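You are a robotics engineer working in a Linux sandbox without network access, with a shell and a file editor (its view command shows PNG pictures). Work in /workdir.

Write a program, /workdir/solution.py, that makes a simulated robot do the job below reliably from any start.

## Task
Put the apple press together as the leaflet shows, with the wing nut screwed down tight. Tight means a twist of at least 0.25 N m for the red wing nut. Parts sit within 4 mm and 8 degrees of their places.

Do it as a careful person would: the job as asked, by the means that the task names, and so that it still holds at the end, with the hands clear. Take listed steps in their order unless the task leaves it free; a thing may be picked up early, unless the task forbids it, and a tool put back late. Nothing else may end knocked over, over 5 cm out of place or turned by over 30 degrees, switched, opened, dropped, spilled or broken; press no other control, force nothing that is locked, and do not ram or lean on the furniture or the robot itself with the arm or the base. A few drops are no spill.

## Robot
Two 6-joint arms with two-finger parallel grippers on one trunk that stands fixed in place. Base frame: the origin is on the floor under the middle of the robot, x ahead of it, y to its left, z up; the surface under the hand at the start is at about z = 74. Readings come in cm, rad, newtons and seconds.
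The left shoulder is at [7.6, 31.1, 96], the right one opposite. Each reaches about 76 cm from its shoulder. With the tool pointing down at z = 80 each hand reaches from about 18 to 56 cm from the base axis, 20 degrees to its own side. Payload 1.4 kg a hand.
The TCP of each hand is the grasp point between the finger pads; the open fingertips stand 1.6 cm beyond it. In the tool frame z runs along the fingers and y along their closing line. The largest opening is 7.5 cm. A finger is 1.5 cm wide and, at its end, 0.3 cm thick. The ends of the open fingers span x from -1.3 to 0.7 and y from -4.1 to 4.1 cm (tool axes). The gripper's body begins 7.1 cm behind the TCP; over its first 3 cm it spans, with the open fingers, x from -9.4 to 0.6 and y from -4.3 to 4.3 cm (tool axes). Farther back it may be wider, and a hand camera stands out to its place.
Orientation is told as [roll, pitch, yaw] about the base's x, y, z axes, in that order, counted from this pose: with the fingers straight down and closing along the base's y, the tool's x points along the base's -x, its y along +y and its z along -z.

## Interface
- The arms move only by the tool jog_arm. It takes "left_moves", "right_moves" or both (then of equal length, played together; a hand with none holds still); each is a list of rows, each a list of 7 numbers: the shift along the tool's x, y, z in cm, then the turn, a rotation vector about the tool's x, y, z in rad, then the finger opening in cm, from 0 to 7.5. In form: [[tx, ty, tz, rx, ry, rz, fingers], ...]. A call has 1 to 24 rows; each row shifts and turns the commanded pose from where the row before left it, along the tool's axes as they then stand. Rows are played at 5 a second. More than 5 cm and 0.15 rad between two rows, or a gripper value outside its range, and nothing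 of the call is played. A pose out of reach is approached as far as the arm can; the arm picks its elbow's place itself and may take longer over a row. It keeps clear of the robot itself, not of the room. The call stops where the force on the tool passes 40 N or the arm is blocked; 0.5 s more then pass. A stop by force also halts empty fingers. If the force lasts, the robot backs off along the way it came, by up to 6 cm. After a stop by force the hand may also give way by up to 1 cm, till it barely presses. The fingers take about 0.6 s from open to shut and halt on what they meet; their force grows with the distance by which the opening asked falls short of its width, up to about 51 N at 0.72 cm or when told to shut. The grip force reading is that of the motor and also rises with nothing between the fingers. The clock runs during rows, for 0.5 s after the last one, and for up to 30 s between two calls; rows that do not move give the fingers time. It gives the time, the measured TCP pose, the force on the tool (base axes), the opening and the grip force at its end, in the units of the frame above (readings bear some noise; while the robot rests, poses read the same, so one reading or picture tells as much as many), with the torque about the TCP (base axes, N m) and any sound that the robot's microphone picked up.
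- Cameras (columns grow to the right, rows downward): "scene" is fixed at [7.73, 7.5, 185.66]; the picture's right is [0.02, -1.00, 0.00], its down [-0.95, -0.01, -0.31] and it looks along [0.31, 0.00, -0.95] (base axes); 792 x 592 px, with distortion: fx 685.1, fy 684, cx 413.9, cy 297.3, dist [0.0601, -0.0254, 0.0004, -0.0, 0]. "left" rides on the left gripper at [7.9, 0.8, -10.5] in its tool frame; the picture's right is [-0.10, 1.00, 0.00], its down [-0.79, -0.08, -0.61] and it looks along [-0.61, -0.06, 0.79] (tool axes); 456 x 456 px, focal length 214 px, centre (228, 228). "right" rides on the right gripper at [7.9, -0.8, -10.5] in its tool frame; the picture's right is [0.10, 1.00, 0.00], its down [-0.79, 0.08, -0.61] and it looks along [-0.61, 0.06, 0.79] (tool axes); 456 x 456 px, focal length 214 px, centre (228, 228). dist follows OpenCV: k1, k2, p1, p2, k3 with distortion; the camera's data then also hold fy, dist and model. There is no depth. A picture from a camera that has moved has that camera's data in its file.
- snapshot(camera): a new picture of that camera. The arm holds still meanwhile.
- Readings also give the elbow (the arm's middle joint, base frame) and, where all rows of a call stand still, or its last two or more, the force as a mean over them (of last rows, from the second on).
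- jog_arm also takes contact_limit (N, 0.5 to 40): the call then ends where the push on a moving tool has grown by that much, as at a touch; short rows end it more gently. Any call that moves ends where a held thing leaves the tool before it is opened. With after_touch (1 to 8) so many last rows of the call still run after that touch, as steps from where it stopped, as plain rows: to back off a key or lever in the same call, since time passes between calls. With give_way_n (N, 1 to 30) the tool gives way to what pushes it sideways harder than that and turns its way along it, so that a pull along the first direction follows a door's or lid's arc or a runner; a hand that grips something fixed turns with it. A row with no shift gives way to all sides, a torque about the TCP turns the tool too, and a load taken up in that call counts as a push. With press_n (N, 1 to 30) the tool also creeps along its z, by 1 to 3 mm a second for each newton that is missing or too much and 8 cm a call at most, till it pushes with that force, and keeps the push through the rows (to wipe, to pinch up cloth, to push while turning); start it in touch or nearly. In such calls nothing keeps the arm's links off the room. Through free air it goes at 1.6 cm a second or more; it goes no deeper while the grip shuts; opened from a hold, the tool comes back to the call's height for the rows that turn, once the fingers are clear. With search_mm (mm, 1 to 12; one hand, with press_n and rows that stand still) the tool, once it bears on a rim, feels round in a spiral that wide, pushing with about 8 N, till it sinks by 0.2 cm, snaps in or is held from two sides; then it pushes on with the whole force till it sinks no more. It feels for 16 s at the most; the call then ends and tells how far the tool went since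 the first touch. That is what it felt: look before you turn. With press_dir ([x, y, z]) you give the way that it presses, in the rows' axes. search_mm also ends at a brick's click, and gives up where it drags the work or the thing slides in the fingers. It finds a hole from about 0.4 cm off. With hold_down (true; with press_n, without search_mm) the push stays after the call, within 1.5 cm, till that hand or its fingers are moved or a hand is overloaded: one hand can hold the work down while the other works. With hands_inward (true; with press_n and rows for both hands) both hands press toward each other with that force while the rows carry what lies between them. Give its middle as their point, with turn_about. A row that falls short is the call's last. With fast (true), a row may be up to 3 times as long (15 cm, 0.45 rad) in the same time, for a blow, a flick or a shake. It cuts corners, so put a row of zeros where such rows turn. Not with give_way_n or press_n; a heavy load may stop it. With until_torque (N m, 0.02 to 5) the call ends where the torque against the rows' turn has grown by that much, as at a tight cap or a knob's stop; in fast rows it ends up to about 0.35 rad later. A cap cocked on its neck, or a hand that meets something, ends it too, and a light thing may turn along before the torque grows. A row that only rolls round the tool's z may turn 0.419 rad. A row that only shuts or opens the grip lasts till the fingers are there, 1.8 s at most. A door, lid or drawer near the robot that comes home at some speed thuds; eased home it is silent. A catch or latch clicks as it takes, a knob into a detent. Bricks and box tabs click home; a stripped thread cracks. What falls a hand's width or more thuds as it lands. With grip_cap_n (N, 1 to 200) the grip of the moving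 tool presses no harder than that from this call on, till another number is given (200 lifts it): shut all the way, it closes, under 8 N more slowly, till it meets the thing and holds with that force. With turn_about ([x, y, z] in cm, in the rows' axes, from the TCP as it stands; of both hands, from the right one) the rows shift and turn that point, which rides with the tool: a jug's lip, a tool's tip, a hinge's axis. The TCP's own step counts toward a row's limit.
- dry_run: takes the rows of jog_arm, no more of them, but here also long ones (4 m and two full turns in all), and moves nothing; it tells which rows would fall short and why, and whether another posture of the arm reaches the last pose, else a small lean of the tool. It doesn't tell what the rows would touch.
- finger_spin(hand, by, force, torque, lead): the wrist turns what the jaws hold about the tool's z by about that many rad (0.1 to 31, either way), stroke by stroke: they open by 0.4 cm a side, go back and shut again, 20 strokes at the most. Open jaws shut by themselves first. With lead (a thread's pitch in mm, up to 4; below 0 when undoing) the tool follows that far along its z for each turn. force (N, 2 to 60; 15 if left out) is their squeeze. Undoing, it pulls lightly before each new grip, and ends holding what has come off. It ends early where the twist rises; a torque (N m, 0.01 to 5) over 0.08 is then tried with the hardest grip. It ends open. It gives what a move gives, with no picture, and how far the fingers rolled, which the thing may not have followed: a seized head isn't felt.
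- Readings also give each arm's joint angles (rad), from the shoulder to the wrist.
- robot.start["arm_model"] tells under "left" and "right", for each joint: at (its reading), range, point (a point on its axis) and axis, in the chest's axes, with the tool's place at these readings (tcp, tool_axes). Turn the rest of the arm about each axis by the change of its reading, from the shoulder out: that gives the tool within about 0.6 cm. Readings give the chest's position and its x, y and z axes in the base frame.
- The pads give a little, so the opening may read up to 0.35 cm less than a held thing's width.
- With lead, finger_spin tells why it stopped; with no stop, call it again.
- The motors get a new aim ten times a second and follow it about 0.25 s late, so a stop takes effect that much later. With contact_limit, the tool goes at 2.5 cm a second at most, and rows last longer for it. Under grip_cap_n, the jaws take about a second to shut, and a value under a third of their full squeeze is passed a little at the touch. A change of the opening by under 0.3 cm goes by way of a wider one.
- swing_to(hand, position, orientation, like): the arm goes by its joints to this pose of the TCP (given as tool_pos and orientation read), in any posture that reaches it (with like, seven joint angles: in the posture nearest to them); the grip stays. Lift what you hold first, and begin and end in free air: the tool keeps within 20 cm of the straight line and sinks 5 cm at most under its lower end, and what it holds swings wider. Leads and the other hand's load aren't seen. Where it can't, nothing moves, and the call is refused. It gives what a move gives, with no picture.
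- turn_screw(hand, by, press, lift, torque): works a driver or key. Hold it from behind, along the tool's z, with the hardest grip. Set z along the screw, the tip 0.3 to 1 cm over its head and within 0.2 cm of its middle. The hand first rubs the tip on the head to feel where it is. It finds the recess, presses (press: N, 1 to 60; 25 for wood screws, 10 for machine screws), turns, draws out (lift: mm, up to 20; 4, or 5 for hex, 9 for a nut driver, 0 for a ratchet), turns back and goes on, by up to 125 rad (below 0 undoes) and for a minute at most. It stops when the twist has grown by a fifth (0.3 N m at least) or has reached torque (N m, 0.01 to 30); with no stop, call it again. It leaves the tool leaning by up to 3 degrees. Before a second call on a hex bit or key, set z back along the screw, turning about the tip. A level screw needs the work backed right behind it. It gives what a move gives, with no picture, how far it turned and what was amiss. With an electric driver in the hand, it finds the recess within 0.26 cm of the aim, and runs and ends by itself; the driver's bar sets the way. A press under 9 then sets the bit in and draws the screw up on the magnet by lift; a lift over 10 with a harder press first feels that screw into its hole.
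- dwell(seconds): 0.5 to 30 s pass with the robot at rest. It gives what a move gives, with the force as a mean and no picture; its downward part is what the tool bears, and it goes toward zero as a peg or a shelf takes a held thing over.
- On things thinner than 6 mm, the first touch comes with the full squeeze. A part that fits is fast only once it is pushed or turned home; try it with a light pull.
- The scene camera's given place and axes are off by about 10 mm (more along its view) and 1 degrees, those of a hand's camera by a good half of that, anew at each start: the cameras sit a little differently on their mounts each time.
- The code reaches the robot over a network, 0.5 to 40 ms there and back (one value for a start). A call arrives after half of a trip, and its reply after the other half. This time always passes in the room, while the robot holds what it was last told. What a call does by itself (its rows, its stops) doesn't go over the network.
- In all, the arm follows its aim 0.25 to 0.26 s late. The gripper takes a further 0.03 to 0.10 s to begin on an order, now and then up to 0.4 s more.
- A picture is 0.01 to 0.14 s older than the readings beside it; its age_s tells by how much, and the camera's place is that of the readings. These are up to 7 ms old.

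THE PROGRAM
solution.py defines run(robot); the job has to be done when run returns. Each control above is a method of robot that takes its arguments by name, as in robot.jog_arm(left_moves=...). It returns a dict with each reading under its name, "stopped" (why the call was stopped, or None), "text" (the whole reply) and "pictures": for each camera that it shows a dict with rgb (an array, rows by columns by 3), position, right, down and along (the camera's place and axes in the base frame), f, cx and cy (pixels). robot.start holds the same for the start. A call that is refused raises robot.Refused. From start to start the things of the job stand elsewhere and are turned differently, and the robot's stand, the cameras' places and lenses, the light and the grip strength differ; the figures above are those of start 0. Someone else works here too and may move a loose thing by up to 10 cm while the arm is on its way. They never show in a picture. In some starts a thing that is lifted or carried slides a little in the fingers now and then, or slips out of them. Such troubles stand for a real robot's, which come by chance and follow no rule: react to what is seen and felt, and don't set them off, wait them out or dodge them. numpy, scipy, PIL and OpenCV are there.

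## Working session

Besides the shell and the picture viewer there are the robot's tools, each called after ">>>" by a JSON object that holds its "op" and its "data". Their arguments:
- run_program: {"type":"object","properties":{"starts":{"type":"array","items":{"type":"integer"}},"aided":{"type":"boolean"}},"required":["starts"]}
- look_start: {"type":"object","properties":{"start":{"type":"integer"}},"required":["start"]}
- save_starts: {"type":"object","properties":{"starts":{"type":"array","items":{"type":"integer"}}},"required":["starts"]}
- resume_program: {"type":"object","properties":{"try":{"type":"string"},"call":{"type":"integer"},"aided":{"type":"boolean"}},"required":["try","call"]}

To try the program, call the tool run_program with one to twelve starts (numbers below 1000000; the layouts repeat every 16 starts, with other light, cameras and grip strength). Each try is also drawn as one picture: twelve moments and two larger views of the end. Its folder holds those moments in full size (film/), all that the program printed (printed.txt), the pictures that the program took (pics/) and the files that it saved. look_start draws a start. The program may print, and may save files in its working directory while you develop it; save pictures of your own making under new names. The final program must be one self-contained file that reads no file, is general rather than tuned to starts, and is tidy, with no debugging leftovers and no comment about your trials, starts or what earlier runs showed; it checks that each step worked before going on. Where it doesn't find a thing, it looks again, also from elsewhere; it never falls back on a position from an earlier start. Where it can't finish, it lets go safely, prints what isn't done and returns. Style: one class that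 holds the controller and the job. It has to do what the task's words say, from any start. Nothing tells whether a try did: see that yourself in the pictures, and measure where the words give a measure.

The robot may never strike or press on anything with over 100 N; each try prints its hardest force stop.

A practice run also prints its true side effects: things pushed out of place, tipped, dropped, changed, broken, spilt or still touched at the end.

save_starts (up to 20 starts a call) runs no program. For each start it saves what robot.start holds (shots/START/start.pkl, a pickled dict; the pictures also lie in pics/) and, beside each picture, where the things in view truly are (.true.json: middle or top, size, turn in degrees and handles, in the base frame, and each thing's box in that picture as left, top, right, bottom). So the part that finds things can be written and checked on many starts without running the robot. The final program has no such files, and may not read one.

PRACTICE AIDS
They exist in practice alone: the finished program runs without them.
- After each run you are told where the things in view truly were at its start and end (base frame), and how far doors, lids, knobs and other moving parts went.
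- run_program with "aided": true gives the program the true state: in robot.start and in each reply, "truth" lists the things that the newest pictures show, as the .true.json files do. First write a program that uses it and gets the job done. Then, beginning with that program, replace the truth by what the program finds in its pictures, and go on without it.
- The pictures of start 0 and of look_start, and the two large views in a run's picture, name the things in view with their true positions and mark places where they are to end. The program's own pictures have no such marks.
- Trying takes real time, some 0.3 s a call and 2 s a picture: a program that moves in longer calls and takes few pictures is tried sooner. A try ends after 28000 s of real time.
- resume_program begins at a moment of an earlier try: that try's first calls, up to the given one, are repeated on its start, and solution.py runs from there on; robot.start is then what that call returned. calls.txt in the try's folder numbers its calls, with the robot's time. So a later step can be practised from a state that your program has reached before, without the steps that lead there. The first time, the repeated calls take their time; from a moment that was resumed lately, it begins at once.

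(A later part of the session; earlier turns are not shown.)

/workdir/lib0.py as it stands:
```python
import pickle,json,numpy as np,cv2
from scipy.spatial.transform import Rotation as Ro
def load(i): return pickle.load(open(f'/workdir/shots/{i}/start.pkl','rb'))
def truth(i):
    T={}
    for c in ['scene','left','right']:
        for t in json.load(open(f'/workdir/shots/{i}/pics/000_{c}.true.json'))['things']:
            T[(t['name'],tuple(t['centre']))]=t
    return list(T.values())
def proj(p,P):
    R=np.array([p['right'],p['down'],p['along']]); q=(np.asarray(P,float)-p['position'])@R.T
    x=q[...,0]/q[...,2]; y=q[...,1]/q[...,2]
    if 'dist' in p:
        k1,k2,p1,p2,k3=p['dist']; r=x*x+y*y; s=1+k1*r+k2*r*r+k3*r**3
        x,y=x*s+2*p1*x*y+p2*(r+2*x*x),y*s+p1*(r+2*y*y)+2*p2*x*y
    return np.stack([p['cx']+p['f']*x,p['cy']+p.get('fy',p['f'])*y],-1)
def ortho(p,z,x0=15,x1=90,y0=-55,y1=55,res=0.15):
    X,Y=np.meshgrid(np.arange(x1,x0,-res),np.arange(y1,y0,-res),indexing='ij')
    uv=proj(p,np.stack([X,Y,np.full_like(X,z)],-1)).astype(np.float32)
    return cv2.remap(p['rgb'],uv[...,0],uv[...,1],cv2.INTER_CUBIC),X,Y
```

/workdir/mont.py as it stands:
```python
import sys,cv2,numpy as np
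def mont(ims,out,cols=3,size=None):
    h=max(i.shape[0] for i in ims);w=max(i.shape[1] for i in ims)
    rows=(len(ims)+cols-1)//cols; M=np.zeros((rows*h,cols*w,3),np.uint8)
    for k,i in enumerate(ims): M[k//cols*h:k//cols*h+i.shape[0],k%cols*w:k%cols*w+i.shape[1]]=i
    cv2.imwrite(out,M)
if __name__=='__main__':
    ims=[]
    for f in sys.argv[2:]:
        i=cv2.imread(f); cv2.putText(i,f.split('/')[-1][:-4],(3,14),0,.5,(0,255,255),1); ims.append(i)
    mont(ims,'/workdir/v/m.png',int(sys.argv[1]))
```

View /workdir/v/m.png

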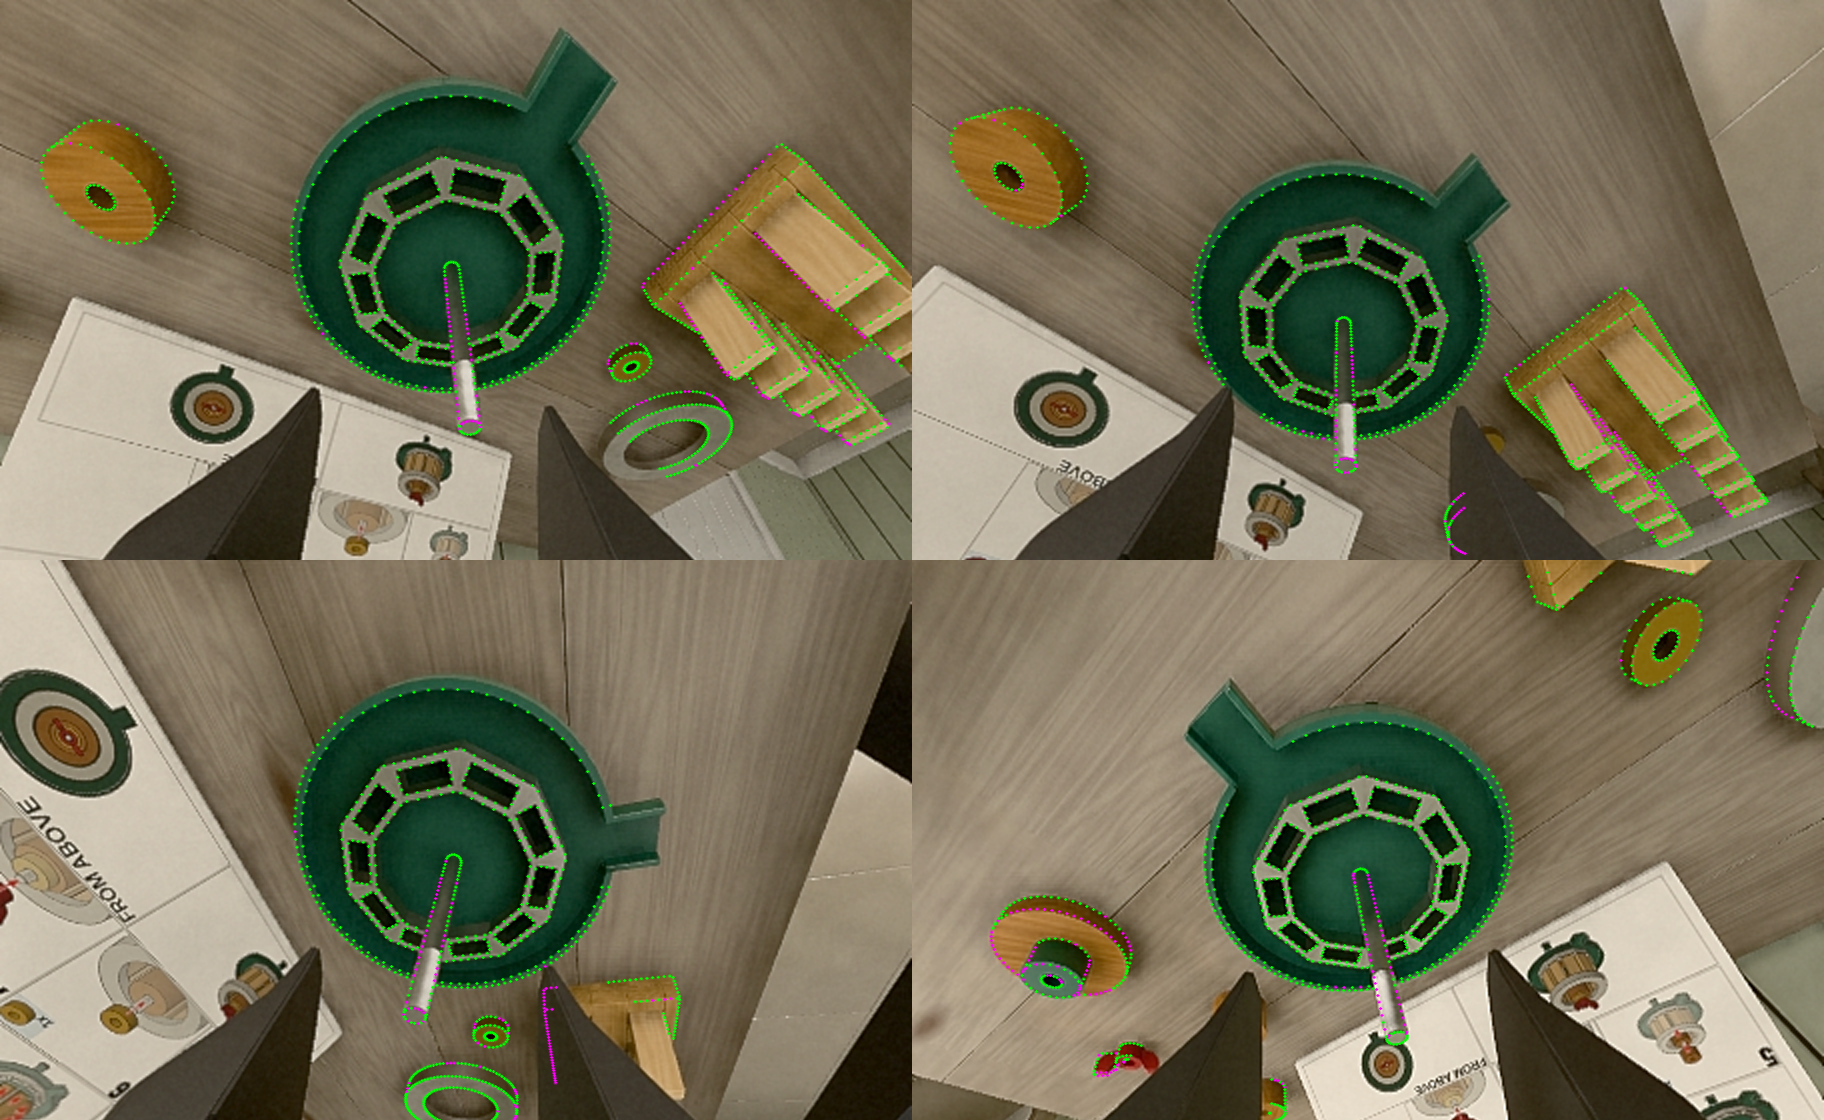

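```bash
cd /workdir; ls; cat src/a_geo.py
```

```text
b1.pkl
b1.py
b2.py
b3.py
b4.py
bases.json
c1.py
dbg.py
e1.py
e2.py
f1.py
head.py
kin.py
kin2.py
lib0.py
mont.py
p1.py
pics
runs
shots
solution.py
src
start0
t1.py
v
vis0.py
"""Builds the apple press: ten staves, hoop, plate, two spacers, collar and wing nut.

Lengths are in cm and angles in rad, in the robot's base frame. Poses are 4 x 4 matrices.
"""
from itertools import product
from types import SimpleNamespace

import cv2
import numpy as np
from scipy.optimize import least_squares
from scipy.spatial.transform import Rotation

HANDS = ("left", "right")
SIDE = {"left": 1.0, "right": -1.0}
UP = np.array([0.0, 0.0, 1.0])
DEG = np.pi / 180

# The press. Heights hold for a table top at TABLE.
TABLE = 74.0
FLOOR, RING_TOP, RIM_TOP, SPINDLE_TOP = 77.8, 79.6, 79.4, 91.75
SOCKET_RADIUS, TRAY_RADIUS, SPINDLE_RADIUS = 5.8, 9.9, 0.5
STAVE = np.array([0.6, 1.4, 5.0])
RACK, RACK_FLOOR = np.array([10.5, 5.6, 1.4]), 75.0
STAVE_TOP = FLOOR + 2 * STAVE[2]

# The arm.
UPPER, FORE, FORE_BEND = 26.4, np.hypot(24.5, 6.0), np.arctan2(6.0, 24.5)
JOINT_LOW = np.array([-2.5, -1.536, 0.24, -1.536, -1.536, -2.059])
JOINT_HIGH = np.array([2.5, 2.059, 3.054, 1.536, 1.536, 2.059])
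OPEN = 7.5


# ---------------------------------------------------------------- poses and kinematics

def turn(axis, angle):
    """Rotation matrix about one coordinate axis."""
    c, s = np.cos(angle), np.sin(angle)
    i, j = (axis + 1) % 3, (axis + 2) % 3
    matrix = np.eye(3)
    matrix[i, i], matrix[i, j], matrix[j, i], matrix[j, j] = c, -s, s, c
    return matrix


def pose(position=(0, 0, 0), rotation=None):
    matrix = np.eye(4)
    matrix[:3, 3] = position
    if rotation is not None:
        matrix[:3, :3] = rotation
    return matrix


def upright(x, y, z, yaw=0.0):
    return pose((x, y, z), turn(2, yaw))


def inverse(frame):
    return pose(-frame[:3, :3].T @ frame[:3, 3], frame[:3, :3].T)


def carry(frame, points):
    return np.asarray(points, float) @ frame[:3, :3].T + frame[:3, 3]


def shifted(frame, shift):
    return pose(frame[:3, 3] + shift, frame[:3, :3])


def small(step):
    """Pose made of a shift and a rotation vector."""
    return pose(step[:3], cv2.Rodrigues(np.array(step[3:6], float))[0])


def steps(frame):
    """The shift and the rotation vector of a pose."""
    return np.r_[frame[:3, 3], Rotation.from_matrix(frame[:3, :3]).as_rotvec()]


def yaw_of(frame):
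    return np.arctan2(frame[1, 0], frame[0, 0])


def lean_of(frame):
    return np.arccos(np.clip(frame[2, 2], -1, 1))


def wrap(angle, period=2 * np.pi):
    return (angle + period / 2) % period - period / 2


def tool(position, heading, tilt):
    """Tool pose with a level closing line; the fingers tilt from straight down toward the heading."""
    return pose(position, turn(2, heading) @ turn(1, np.pi - tilt))


def chain(hand, q):
    """The tool's pose, and points along the arm, at joint angles q."""
    rotation = turn(2, q[0])
    shoulder = np.array([6.0, 30.0 * SIDE[hand], 96.0]) + 2.0 * rotation[:, 0]
    rotation = rotation @ turn(1, q[1])
    elbow = shoulder + UPPER * rotation[:, 2]
    rotation = rotation @ turn(1, q[2] - np.pi / 2)
    wrist = elbow + rotation @ [24.5, 0, 6.0]
    rotation = rotation @ turn(1, q[3])
    cross = wrist + 7.4 * rotation[:, 0]
    motor = cross + 6.0 * rotation[:, 2]
    rotation = rotation @ turn(2, q[4]) @ turn(0, q[5])
    frame = pose(cross + rotation @ [16.63, 0, -4.4], rotation @ turn(1, np.pi / 2))
    return frame, np.array([shoulder, elbow, wrist, motor])


def forward(hand, q):
    return chain(hand, q)[0]


def joints(hand, frame):
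    """Joint angles for a tool pose, and how many cm of reach are left."""
    x, y, z = frame[:3, :3].T
    cross = frame[:3, 3] - 16.63 * z - 4.4 * x - [6.0, 30.0 * SIDE[hand], 96.0]
    swing = np.arctan2(cross[1], cross[0])
    out = np.array([np.cos(swing), np.sin(swing), 0.0])
    yaw = np.arcsin(np.clip(out[0] * z[1] - out[1] * z[0], -1, 1))
    pitch = np.arctan2(-z[2], z @ out)
    axis = np.sin(pitch) * out + np.cos(pitch) * UP
    far, high = cross @ out - 2.0 - 7.4 * np.cos(pitch), cross[2] + 7.4 * np.sin(pitch)
    spare = UPPER + FORE - np.hypot(far, high)
    span = np.clip(np.hypot(far, high), 2.0, UPPER + FORE - 1e-6)
    lift = np.pi / 2 - np.arctan2(high, far) - np.arccos((UPPER**2 + span**2 - FORE**2) / (2 * UPPER * span))
    elbow = np.pi + FORE_BEND - np.arccos((UPPER**2 + FORE**2 - span**2) / (2 * UPPER * FORE))
    q = np.array([swing, lift, elbow, wrap(pitch - lift - elbow + np.pi / 2), yaw, np.arctan2(y @ axis, -x @ axis)])
    return q, spare


def ease(hand, frame):
    """Positive where a pose lies well inside the arm's range; 1 and more is comfortable."""
    q, spare = joints(hand, frame)
    limits = min((q - JOINT_LOW).min(), (JOINT_HIGH - q).min(), 1.35 - abs(q[4]))
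    return min((spare - 0.5) / 2.0, (limits - 0.07) / 0.15)


# ---------------------------------------------------------------- solids and clearance

def box(frame, half, tint=(0, 0, 0)):
    """A box. Its tint is a mix of red, green and blue that is higher on it than around it."""
    return SimpleNamespace(frame=frame, half=np.asarray(half, float), bore=None, tint=tint)


def tube(frame, radius, low, high, bore=0.0, tint=(0, 0, 0)):
    """A cylinder along the frame's z, with a bore."""
    return SimpleNamespace(frame=frame @ pose((0, 0, (low + high) / 2)),
                           half=np.array([radius, radius, (high - low) / 2]), bore=bore, tint=tint)


def put(frame, solids):
    return [SimpleNamespace(**{**vars(solid), "frame": frame @ solid.frame}) for solid in solids]


def distance(solid, points):
    """Signed distance of points from a solid."""
    local = (points - solid.frame[:3, 3]) @ solid.frame[:3, :3]
    if solid.bore is None:
        over = np.abs(local) - solid.half
    else:
        radius = np.hypot(local[:, 0], local[:, 1])
        side = np.maximum(radius - solid.half[0], solid.bore - radius if solid.bore else -np.inf)
        over = np.stack([side, np.abs(local[:, 2]) - solid.half[2]], 1)
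    return np.sqrt((np.maximum(over, 0) ** 2).sum(1)) + np.minimum(over.max(1), 0)


def skin(solid, spacing=0.9):
    """Balls (x, y, z, radius) on the surface of a solid."""
    ticks = [np.linspace(-h, h, int(np.ceil(2 * h / spacing)) + 1) for h in solid.half]
    if solid.bore is None:
        points = np.array(list(product(*ticks)))
        points = points[(np.abs(points) > solid.half - 1e-6).any(1)]
    else:
        points = np.array([(r * np.cos(a), r * np.sin(a), z) for r in {solid.half[0], solid.bore} - {0}
                           for a in np.linspace(0, 2 * np.pi, int(2 * np.pi * r / spacing) + 4) for z in ticks[2]])
    return np.c_[carry(solid.frame, points), np.zeros(len(points))]


def finger_section(z):
    """The back edge and the thickness of a finger at height z of the tool."""
    back = np.interp(z, [-6.3, -5.7, -5.0, -4.0, -2.2, 0.0, 1.6], [-9.5, -9.5, -7.0, -5.0, -3.2, -1.55, -0.45])
    return back, np.interp(z, [-5.0, -3.0, -1.2, 0.0, 1.6], [2.45, 1.6, 0.8, 0.6, 0.3])


def gripper_balls():
    """Balls on one shut finger and on the rest of the hand, in the tool frame."""
    finger = []
    for z in np.linspace(1.6, -6.3, 13):
        back, thick = finger_section(z)
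        finger += [(x, y, z, 0.0) for x in np.linspace(back, 0.7, int((0.7 - back) / 0.9) + 2) for y in (0, thick)]
    body = skin(box(pose((-4.4, 0, -7.8)), (5.05, 4.3, 1.5)), 1.1)
    rest = [(-4.3, 0, z, 3.1) for z in (-11, -13.5, -16, -18.5)] + [(x, 0, -12.5, 0.9) for x in range(-1, 8)]
    return np.array(finger), np.vstack([body, rest, [(8.7, 0, -12.2, 2.3), (7.9, 0, -10.8, 1.3)]])


FINGER_BALLS, BODY_BALLS = gripper_balls()


def hand_balls(opening):
    finger = FINGER_BALLS + [0, opening / 2, 0, 0]
    return np.vstack([finger, finger * [1, -1, 1, 1], BODY_BALLS])


def placed(frame, balls):
    return np.c_[carry(frame, balls[:, :3]), balls[:, 3]]


def gaps(balls, solids, enough=3.0):
    """The gap between the balls and each solid, told up to `enough`."""
    points, result = balls[:, :3], np.full(len(solids), float(enough))
    low, high = (points - balls[:, 3:]).min(0), (points + balls[:, 3:]).max(0)
    for k, solid in enumerate(solids):
        middle, extent = solid.frame[:3, 3], np.abs(solid.frame[:3, :3]) @ solid.half + enough
        if (middle - extent < high).all() and (middle + extent > low).all():
            result[k] = min(enough, (distance(solid, points) - balls[:, 3]).min())
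    return result


def gap(balls, solids, enough=3.0):
    return gaps(balls, solids, enough).min(initial=enough)
```

```bash
cd /workdir; cat src/b_vis.py; cat dbg.py; cat t1.py
```

```text
# ---------------------------------------------------------------- pictures

def view_of(picture):
    left, _, right = np.linalg.svd(np.array([picture["right"], picture["down"], picture["along"]]).T)
    given = pose(picture["position"], left @ right)
    return SimpleNamespace(given=given, frame=given, rgb=np.asarray(picture["rgb"], np.float32)[..., :3],
                           focal=np.array([picture["f"], picture.get("fy", picture["f"])]),
                           centre=np.array([picture["cx"], picture["cy"]]) - 0.5, dist=picture.get("dist"))


def project(view, points):
    local = (points - view.frame[:3, 3]) @ view.frame[:3, :3]
    flat = np.clip(local[..., :2] / np.maximum(local[..., 2:], 1e-3), -3, 3)
    if view.dist is not None:
        k1, k2, p1, p2, k3 = view.dist
        x, y = flat[..., 0], flat[..., 1]
        r = np.minimum(x * x + y * y, 1.5)
        scale = 1 + r * (k1 + r * (k2 + r * k3))
        flat = np.stack([x * scale + 2 * p1 * x * y + p2 * (r + 2 * x * x),
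                         y * scale + p1 * (r + 2 * y * y) + 2 * p2 * x * y], -1)
    return view.centre + view.focal * flat


def in_picture(view, pixels, border=4):
    return ((pixels > border) & (pixels < np.array(view.rgb.shape[1::-1]) - 1 - border)).all(-1)


def sample(image, pixels):
    pixels = pixels.astype(np.float32)
    return cv2.remap(image, pixels[..., 0], pixels[..., 1], cv2.INTER_CUBIC, borderMode=cv2.BORDER_REPLICATE)


def hides(solid, eye, points, margin=0.1):
    """Which points the solid hides from the eye."""
    start = carry(inverse(solid.frame), eye)
    ray = (points - eye) @ solid.frame[:3, :3]
    near, far = np.zeros(len(ray)), 1 - 0.1 / np.linalg.norm(ray, axis=1)
    if solid.bore is None:
        planes = getattr(solid, "planes", np.c_[np.vstack([np.eye(3), -np.eye(3)]), -np.tile(solid.half, 2)])
    else:
        planes = np.array([[0, 0, 1, -solid.half[2]], [0, 0, -1, -solid.half[2]]])
        a, b = (ray[:, :2] ** 2).sum(1) + 1e-9, ray[:, :2] @ start[:2]
        square = b * b - a * (start[:2] @ start[:2] - (solid.half[0] + margin) ** 2)
        root = np.sqrt(np.maximum(square, 0))
        near, far = np.maximum(near, (-b - root) / a), np.minimum(far, (root - b) / a)
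    rate = ray @ planes[:, :3].T
    crossing = (margin - planes[:, :3] @ start - planes[:, 3]) / np.where(np.abs(rate) < 1e-9, 1e-9, rate)
    near = np.maximum(near, np.where(rate <= -1e-9, crossing, -np.inf).max(1))
    far = np.minimum(far, np.where(rate > -1e-9, crossing, np.inf).min(1))
    hit = near < far
    if solid.bore:
        ends = [np.linalg.norm(start[:2] + t[:, None] * ray[:, :2], axis=1) for t in (near, far)]
        hit &= np.maximum(*ends) > solid.bore - margin
    return hit


def hidden(solids, eye, points, margin=0.1):
    covered = np.zeros(len(points), bool)
    for solid in solids:
        covered |= hides(solid, eye, points, margin)
    return covered


def hand_screens(frame, opening):
    """The parts of a hand that stand in its own camera's way."""
    screens = [box(frame @ pose((-4.3, 0, -7.9)), (5.3, 4.4 + opening / 4, 1.9)),
               tube(frame @ pose((-4.3, 0, 0)), 3.2, -20, -8)]
    for side in (1, -1):
        finger = box(frame @ pose((0, side * opening / 2, 0)), (0, 0, 0))
        finger.planes = np.array([[1, 0, 0.06, -1.0], [0, -side, 0, 0], [0, 0, 1, -1.6], [0, 0, -1, -7],
                                  [-0.81, 0, 0.586, -1.32], [0, 0.95 * side, 0.3, -0.85]])
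        screens.append(finger)
    return screens


# An edge sample is a row of: point, tangent, way into the thing, tint (all zero: any change of colour).

def line_edges(start, end, inward, tint, spacing):
    start, end = np.asarray(start, float), np.asarray(end, float)
    length = np.linalg.norm(end - start)
    count = max(3, int(length / spacing))
    along = np.linspace(0.22, length - 0.22, count)[:, None] / length
    return np.c_[start + along * (end - start), np.tile(np.r_[(end - start) / length, inward, tint], (count, 1))]


def circle_edges(radius, z, inward, tint, spacing):
    angle = np.linspace(0, 2 * np.pi, max(20, int(2 * np.pi * radius / spacing)), endpoint=False)
    out = np.c_[np.cos(angle), np.sin(angle), 0 * angle]
    return np.c_[radius * out + z * UP, np.cross(UP, out), inward * -out, np.tile(tint, (len(out), 1))]


def box_edges(solid, eye, spacing):
    found, axes = [], np.eye(3)
    for k, a, b in product(range(3), (1, -1), (1, -1)):
        first, second = a * axes[(k + 1) % 3], b * axes[(k + 2) % 3]
        middle = (first + second) * solid.half
        sight = (eye - middle) / np.linalg.norm(eye - middle)
        facing = sorted([sight @ first, sight @ second])
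        if facing[1] > 0 and not 0 < facing[0] < 0.12:
            tint = solid.tint if facing[0] <= 0 else (0, 0, 0)
            inward = -(first + second) if facing[0] <= 0 else first - second
            found.append(line_edges(middle - axes[k] * solid.half, middle + axes[k] * solid.half, inward, tint, spacing))
    return found


def tube_edges(solid, eye, spacing):
    radius, high = solid.half[0], solid.half[2]
    found = []
    for end in (1, -1):
        rim = circle_edges(radius, end * high, 1, solid.tint, spacing)
        wall_seen = ((rim[:, :3] - eye) * rim[:, 6:9]).sum(1) > 0
        face_seen = end * eye[2] > high
        rim[:, 8] = -end
        if face_seen:
            rim[wall_seen, 8], rim[wall_seen, 9:] = end, 0
            if solid.bore:
                found.append(circle_edges(solid.bore, end * high, -1, (0, 0, 0), spacing))
        found.append(rim[wall_seen | face_seen])
    away = np.hypot(eye[0], eye[1])
    if away > radius and high > 0.3:
        for side in (1, -1):
            out = turn(2, np.arctan2(eye[1], eye[0]) + side * np.arccos(radius / away))[:, 0]
            found.append(line_edges(radius * out - high * UP, radius * out + high * UP, -out, solid.tint, spacing))
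    return found


def moved_edges(frame, edges):
    rotation = frame[:3, :3].T
    return np.c_[carry(frame, edges[:, :3]), edges[:, 3:6] @ rotation, edges[:, 6:9] @ rotation, edges[:, 9:]]


def outline(solids, eye, spacing=0.45):
    """Samples of the edges that solids show to the eye."""
    found = []
    for solid in solids:
        maker = box_edges if solid.bore is None else tube_edges
        parts = maker(solid, carry(inverse(solid.frame), eye), spacing)
        edges = moved_edges(solid.frame, np.vstack(parts + [np.zeros((0, 12))]))
        found.append(edges[~hidden([other for other in solids if other is not solid], eye, edges[:, :3], 0.04)])
    return np.vstack(found)


def nudged(frame, step):
    """The frame shifted, and turned about its own origin, in the base's axes."""
    return pose(frame[:3, 3] + step[:3], small(step)[:3, :3] @ frame[:3, :3])


def nudge_between(frame, other):
    return steps(pose(other[:3, 3] - frame[:3, 3], other[:3, :3] @ frame[:3, :3].T))


def traced(view, frame, shape, screens):
    """The visible edges of a shape: pixels, inward normals, tints and how the pixels follow a nudge."""
    eye = view.frame[:3, 3]
    edges = moved_edges(frame, shape(carry(inverse(frame), eye)))
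    edges = edges[in_picture(view, project(view, edges[:, :3])) & ~hidden(screens, eye, edges[:, :3], 0.15)]
    points = edges[:, :3]
    pixels = project(view, points)
    slope = np.stack([project(view, points + 0.01 * axis) - pixels for axis in np.eye(3)], -1) / 0.01
    tangent, inward = (np.einsum("nij,nj->ni", slope, edges[:, k:k + 3]) for k in (3, 6))
    normal = tangent[:, ::-1] * [-1, 1] / (np.linalg.norm(tangent, axis=1, keepdims=True) + 1e-9)
    normal *= np.where((normal * inward).sum(1) < 0, -1, 1)[:, None]
    follow = np.concatenate([slope, np.cross((points - frame[:3, 3])[:, None], slope)], -1)
    return pixels, normal, edges[:, 9:], follow


def edge_offsets(view, pixels, normal, tint, reach):
    """How far along its normal the picture's edge lies from each sample, and how strong it is."""
    ticks = np.arange(-reach - 0.75, reach + 0.76, 0.25)
    line = pixels[:, None] + ticks[:, None] * normal[:, None]
    across = normal[:, None, ::-1] * [-1, 1]
    profile = sum(sample(view.rgb, line + k * across) for k in (-1, 0, 1)) / 3
    change = profile[:, 4:] - profile[:, :-4]
    size = np.linalg.norm(change, axis=2) / np.sqrt(3)
    signed = (change * tint[:, None]).sum(2)
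    strength = np.where(tint.any(1)[:, None], np.clip(2 * signed, 0, size), size)
    strength = strength * 100 / (profile.mean((1, 2))[:, None] + 50)
    before, here, after = strength[:, :-2], strength[:, 1:-1], strength[:, 2:]
    ticks = ticks[3:-3]
    merit = np.where((here > before) & (here >= after), np.sqrt(here) * np.exp(-0.7 * (ticks / reach) ** 2), 0)
    pick = np.arange(len(pixels)), merit.argmax(1)
    bend = np.minimum(before[pick] - 2 * here[pick] + after[pick], -1e-6)
    offset = ticks[pick[1]] + 0.125 * np.clip((before[pick] - after[pick]) / bend, -1, 1)
    return offset, np.where(merit[pick] > 0, here[pick], 0)


def rough_nudges(view, pixels, normal, tint, follow, doubt, random):
    """The nudges within the doubt that lay the samples best on the picture's edges."""
    soft = cv2.GaussianBlur(view.rgb, (0, 0), 1.1)
    scale = 100 / 8 / (cv2.blur(soft.mean(2), (9, 9))[..., None] + 50)
    slopes = np.concatenate([cv2.Sobel(soft, -1, 1, 0) * scale, cv2.Sobel(soft, -1, 0, 1) * scale], 2)
    slopes = (slopes / (np.linalg.norm(slopes, axis=2, keepdims=True) + 4.0)).reshape(-1, 6)
    some = random.permutation(len(pixels))[:160]
    pixels, normal, tint, follow = pixels[some], normal[some].astype(np.float32), tint[some], follow[some]
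    signed, tint = tint.any(1), (tint / (np.linalg.norm(tint, axis=1, keepdims=True) + 1e-9)).astype(np.float32)
    root, (rows, columns) = np.linalg.cholesky(doubt), view.rgb.shape[:2]
    motion = (follow @ root).reshape(-1, 6)

    def merit(draws):
        at = np.rint(pixels + (draws @ motion.T).reshape(len(draws), -1, 2)).astype(np.int32)
        found = slopes[np.clip(at[..., 1], 0, rows - 1) * columns + np.clip(at[..., 0], 0, columns - 1)]
        across = found[..., :3] * normal[:, :1] + found[..., 3:] * normal[:, 1:]
        size = np.sqrt((across**2).sum(2))
        size -= 0.7 * np.sqrt(np.maximum((found**2).sum(2) - size**2, 0))
        agreement = np.where(signed, np.minimum(3 * (across * tint).sum(2), size), size)
        return np.maximum(agreement, -0.1).mean(1) - 0.003 * (draws**2).sum(1)

    spread, axes = np.linalg.eigh(motion.T @ motion / len(pixels))
    spread = np.sqrt(np.maximum(spread, 1e-9))
    count = int(np.clip(12 * np.maximum(spread / 1.2, 1).prod(), 200, 9000))
    draws = np.vstack([np.zeros(6), 1.25 * random.standard_normal((count, 6))])
    merits = np.concatenate([merit(draws[k:k + 1000]) for k in range(0, len(draws), 1000)])
    for keep, width in ((40, 2.0), (24, 1.4), (16, 1.0), (10, 0.7), (6, 0.5)):
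        best = np.argsort(-merits)[:keep]
        draws, merits = draws[best], merits[best]
        trials = draws[:, None] + (random.standard_normal((keep, 40, 6)) * np.minimum(0.5, width / spread)) @ axes.T
        trials[:, 0] = draws
        results = merit(trials.reshape(-1, 6)).reshape(keep, -1)
        draws, merits = trials[np.arange(keep), results.argmax(1)], results.max(1)
    return draws[np.argsort(-merits)[:2]] @ root.T


def fit(view, frame, shape, doubt, screens=()):
    """Finds a shape near a pose whose nudge has the covariance `doubt`.

    Gives the pose, what doubt is left, and the share of the visible samples that lie on an edge.
    """
    best = SimpleNamespace(frame=frame, doubt=doubt, share=0.0, count=0, merit=-np.inf)
    trace = traced(view, frame, shape, screens)
    if len(trace[0]) < 12:
        return best
    firmness = np.linalg.inv(doubt)
    for step in [*rough_nudges(view, *trace, doubt, np.random.default_rng(0)), np.zeros(6)]:
        for reach in (3.0, 2.0, 1.5, 1.25, 1.25):
            pixels, normal, tint, follow = traced(view, nudged(frame, step), shape, screens)
            if len(pixels) < 12:
                break
            offset, strength = edge_offsets(view, pixels, normal, tint, reach)
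            slope, change = np.einsum("ni,nij->nj", normal, follow), np.zeros(6)
            for _ in range(4):
                miss = offset - slope @ change
                weight = 3.0 * strength**2 / (strength**2 + 36) / (1 + (3.0 * miss / reach) ** 2) ** 2
                left = np.linalg.inv(firmness + slope.T @ (weight[:, None] * slope))
                change = left @ (slope.T @ (weight * offset) - firmness @ step)
            step = step + change
        else:
            good = strength**2 / (strength**2 + 9) * np.exp(-((offset - slope @ change) / 0.7) ** 2)
            merit = good.sum() / (len(good) + 20) - 0.003 * step @ firmness @ step
            if merit > best.merit:
                best = SimpleNamespace(frame=nudged(frame, step), doubt=left, share=good.mean(), count=len(good),
                                       merit=merit)
    return best


def spread(shift, lean, axes=np.eye(3)):
    """Covariance of a nudge, from the deviations of its shift and its turn along the given axes."""
    both = np.kron(np.eye(2), axes)
    return both @ np.diag(np.r_[np.broadcast_to(shift, 3), np.broadcast_to(lean, 3)] ** 2) @ both.T


# ---------------------------------------------------------------- the parts

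HERE = np.eye(4)
REDDISH, WARM, GREENISH, BRIGHT = (1, 0, 0), (1, 0, -1), (-1, 1, 0), (0.33, 0.33, 0.33)
SOCKETS = [upright(0, 0, 0, np.pi / 2 + k * np.pi / 5) @ pose((SOCKET_RADIUS, 0, FLOOR + STAVE[2] - RING_TOP))
           for k in range(10)]
RACK_PLACES = [pose((4.2 * column, 3.0 * row, RACK_FLOOR + STAVE[2] - TABLE))
               for row in (-1, 1) for column in range(-2, 3)]
SPINDLE = tube(HERE, SPINDLE_RADIUS, FLOOR - RING_TOP, SPINDLE_TOP - RING_TOP)
BASE_SOLIDS = [tube(HERE, TRAY_RADIUS, TABLE - RING_TOP, 0), box(pose((-11, 0, -1.3)), (1.5, 1.8, 1.1)), SPINDLE]
RACK_SOLID = box(pose((0, 0, RACK[2])), RACK, (0, 1, -1))
LEAFLET = box(pose(rotation=turn(1, 0.46)) @ pose((0, 0, 14.85)), (0.05, 21.0, 14.85), BRIGHT)
SOLIDS = {
    "stave": [box(HERE, STAVE)],
    "hoop": [tube(HERE, 7.2, 0, 1.9, 4.8)],
    "plate": [tube(HERE, 4.5, 0, 1.5, 0.65, WARM), tube(HERE, 1.8, 1.5, 4.3, 0.65, GREENISH)],
    "spacer": [tube(HERE, 2.6, 0, 3.5, 0.65, WARM)],
    "collar": [tube(HERE, 1.8, 0, 1.2, 0.65, (0, 1, -1))],
    "nut": [tube(HERE, 1.25, 0, 1.6, 0.55, (1, -1, 0)),
            *(box(pose((side * 2.1, 0, 1.8)), (0.9, 0.3, 1.2), (1, -1, 0)) for side in (1, -1))],
}


def flat_base_edges():
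    """The edges on top of the socket ring and of the tray's rim."""
    wide, side = np.tan(np.pi / 10), []
    for radius, half, way in ((6.8, 6.8 * wide, -1), (4.82, 4.82 * wide, 1), (6.445, 1.44, 1), (5.165, 1.44, -1)):
        side.append(line_edges((radius, -half, 0), (radius, half, 0), (way, 0, 0), REDDISH, 0.55))
    side += [line_edges((5.25, 1.44 * way, 0), (6.35, 1.44 * way, 0), (0, way, 0), REDDISH, 0.5) for way in (1, -1)]
    ring = [moved_edges(upright(0, 0, 0, yaw_of(socket)), np.vstack(side)) for socket in SOCKETS]
    return np.vstack(ring + [circle_edges(9.5, RIM_TOP - RING_TOP, -1, (0, 1, 0), 0.7)])


FLAT_BASE_EDGES = flat_base_edges()


def base_shape(eye):
    rim = circle_edges(TRAY_RADIUS, RIM_TOP - RING_TOP, 1, GREENISH, 0.5)
    edges = np.vstack([FLAT_BASE_EDGES, rim[((rim[:, :3] - eye) * rim[:, 6:9]).sum(1) < 0]])
    edges = edges[(edges[:, 0] > -9) | (np.abs(edges[:, 1]) > 2.2)]
    return np.vstack([edges[~hides(SPINDLE, eye, edges[:, :3], 0.15)], outline([SPINDLE], eye)])


def shape_of(solids, spacing=0.45):
    return lambda eye: outline(solids, eye, spacing)
def overlay(view,items,z=3,crop=None,name=None):
    "items: (frame,shape,screens)"
    im=cv2.resize(np.clip(255*(view.rgb/255)**.8,0,255).astype(np.uint8)[...,::-1],None,fx=z,fy=z,interpolation=cv2.INTER_CUBIC)
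    A=[]
    for frame,shape,screens in items:
        px,n,t,_=traced(view,frame,shape,screens)
        if not len(px): continue
        o,s=edge_offsets(view,px,n,t,1.25); A.append(px)
        for p,oo,ss in zip(px,o,s):
            cv2.circle(im,tuple(((p+.5)*z*8-4).astype(int).tolist()),7,(0,255,0) if abs(oo)<.6 and ss>3 else (255,0,255),-1,cv2.LINE_AA,3)
    if crop and A:
        A=np.vstack(A);c=((A.min(0)+A.max(0))/2*z).astype(int); c=np.clip(c,crop//2,np.array(im.shape[1::-1])-crop//2); im=im[c[1]-crop//2:c[1]+crop//2,c[0]-crop//2:c[0]+crop//2].copy()
    if name: cv2.putText(im,name,(3,16),0,.5,(0,255,255),1)
    return im
for f in('src/a_geo.py','src/b_vis.py','dbg.py'): exec(open(f).read())
import pickle,time
from mont import mont
from lib0 import truth
np.set_printoptions(suppress=True,precision=2,linewidth=200)
L=[l for l in pickle.load(open('runs/005_start10/log.pkl','rb')) if l['tag']=='base']
ims=[];rk=upright(34.1,22.55,74,-89*DEG);rs=[RACK_SOLID]+[box(p,STAVE) for p in RACK_PLACES]
for k,l in enumerate(L[::2]):
    v=view_of(l['pic']);t=time.time()
    h=l['cam'];T=pose(l['read'][h+'_tool_pos'],Rotation.from_euler('xyz',l['read'][h+'_orientation']).as_matrix()@np.diag([-1,1,-1]));sc=hand_screens(T,7.5)
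    r=fit(v,upright(46,-2,79.6),base_shape,spread((2,2,1),(.04,.04,.06)),sc)
    print(k,nudge_between(upright(44.5,-3.5,79.6),r.frame)*[1,1,1,57,57,57],round(r.share,2),r.count,np.sqrt(np.diag(r.doubt))*[10,10,10,57,57,57],round(time.time()-t,2))
    v.frame=upright(44.5,-3.5,79.6)@inverse(r.frame)@v.frame; sc=hand_screens(v.frame@inverse(v.given)@T,7.5)
    if k in(0,2,4,9):
        it=[(upright(44.5,-3.5,79.6),base_shape,sc)]
        r=fit(v,rk,shape_of(rs),spread((1,1,.2),(.01,.01,.06)),sc);print('  rack',nudge_between(rk,r.frame),r.share,r.count);it.append((r.frame,shape_of(rs),sc))
        for t in truth(10):
            n=[a for a in SOLIDS if a in t['name'] and a!='stave']
            if n:
                f=upright(*t['centre'][:2],74,t['yaw']*DEG);sh=shape_of(SOLIDS[n[0]]);r=fit(v,f,sh,spread((1,1,.1),(.01,.01,.06)),sc)
                if r.count: print('  ',n,nudge_between(f,r.frame),round(r.share,2),r.count);it.append((r.frame,sh,sc))
        ims.append(overlay(v,it,z=2)[:560])
mont(ims,'v/m.png',2)
```

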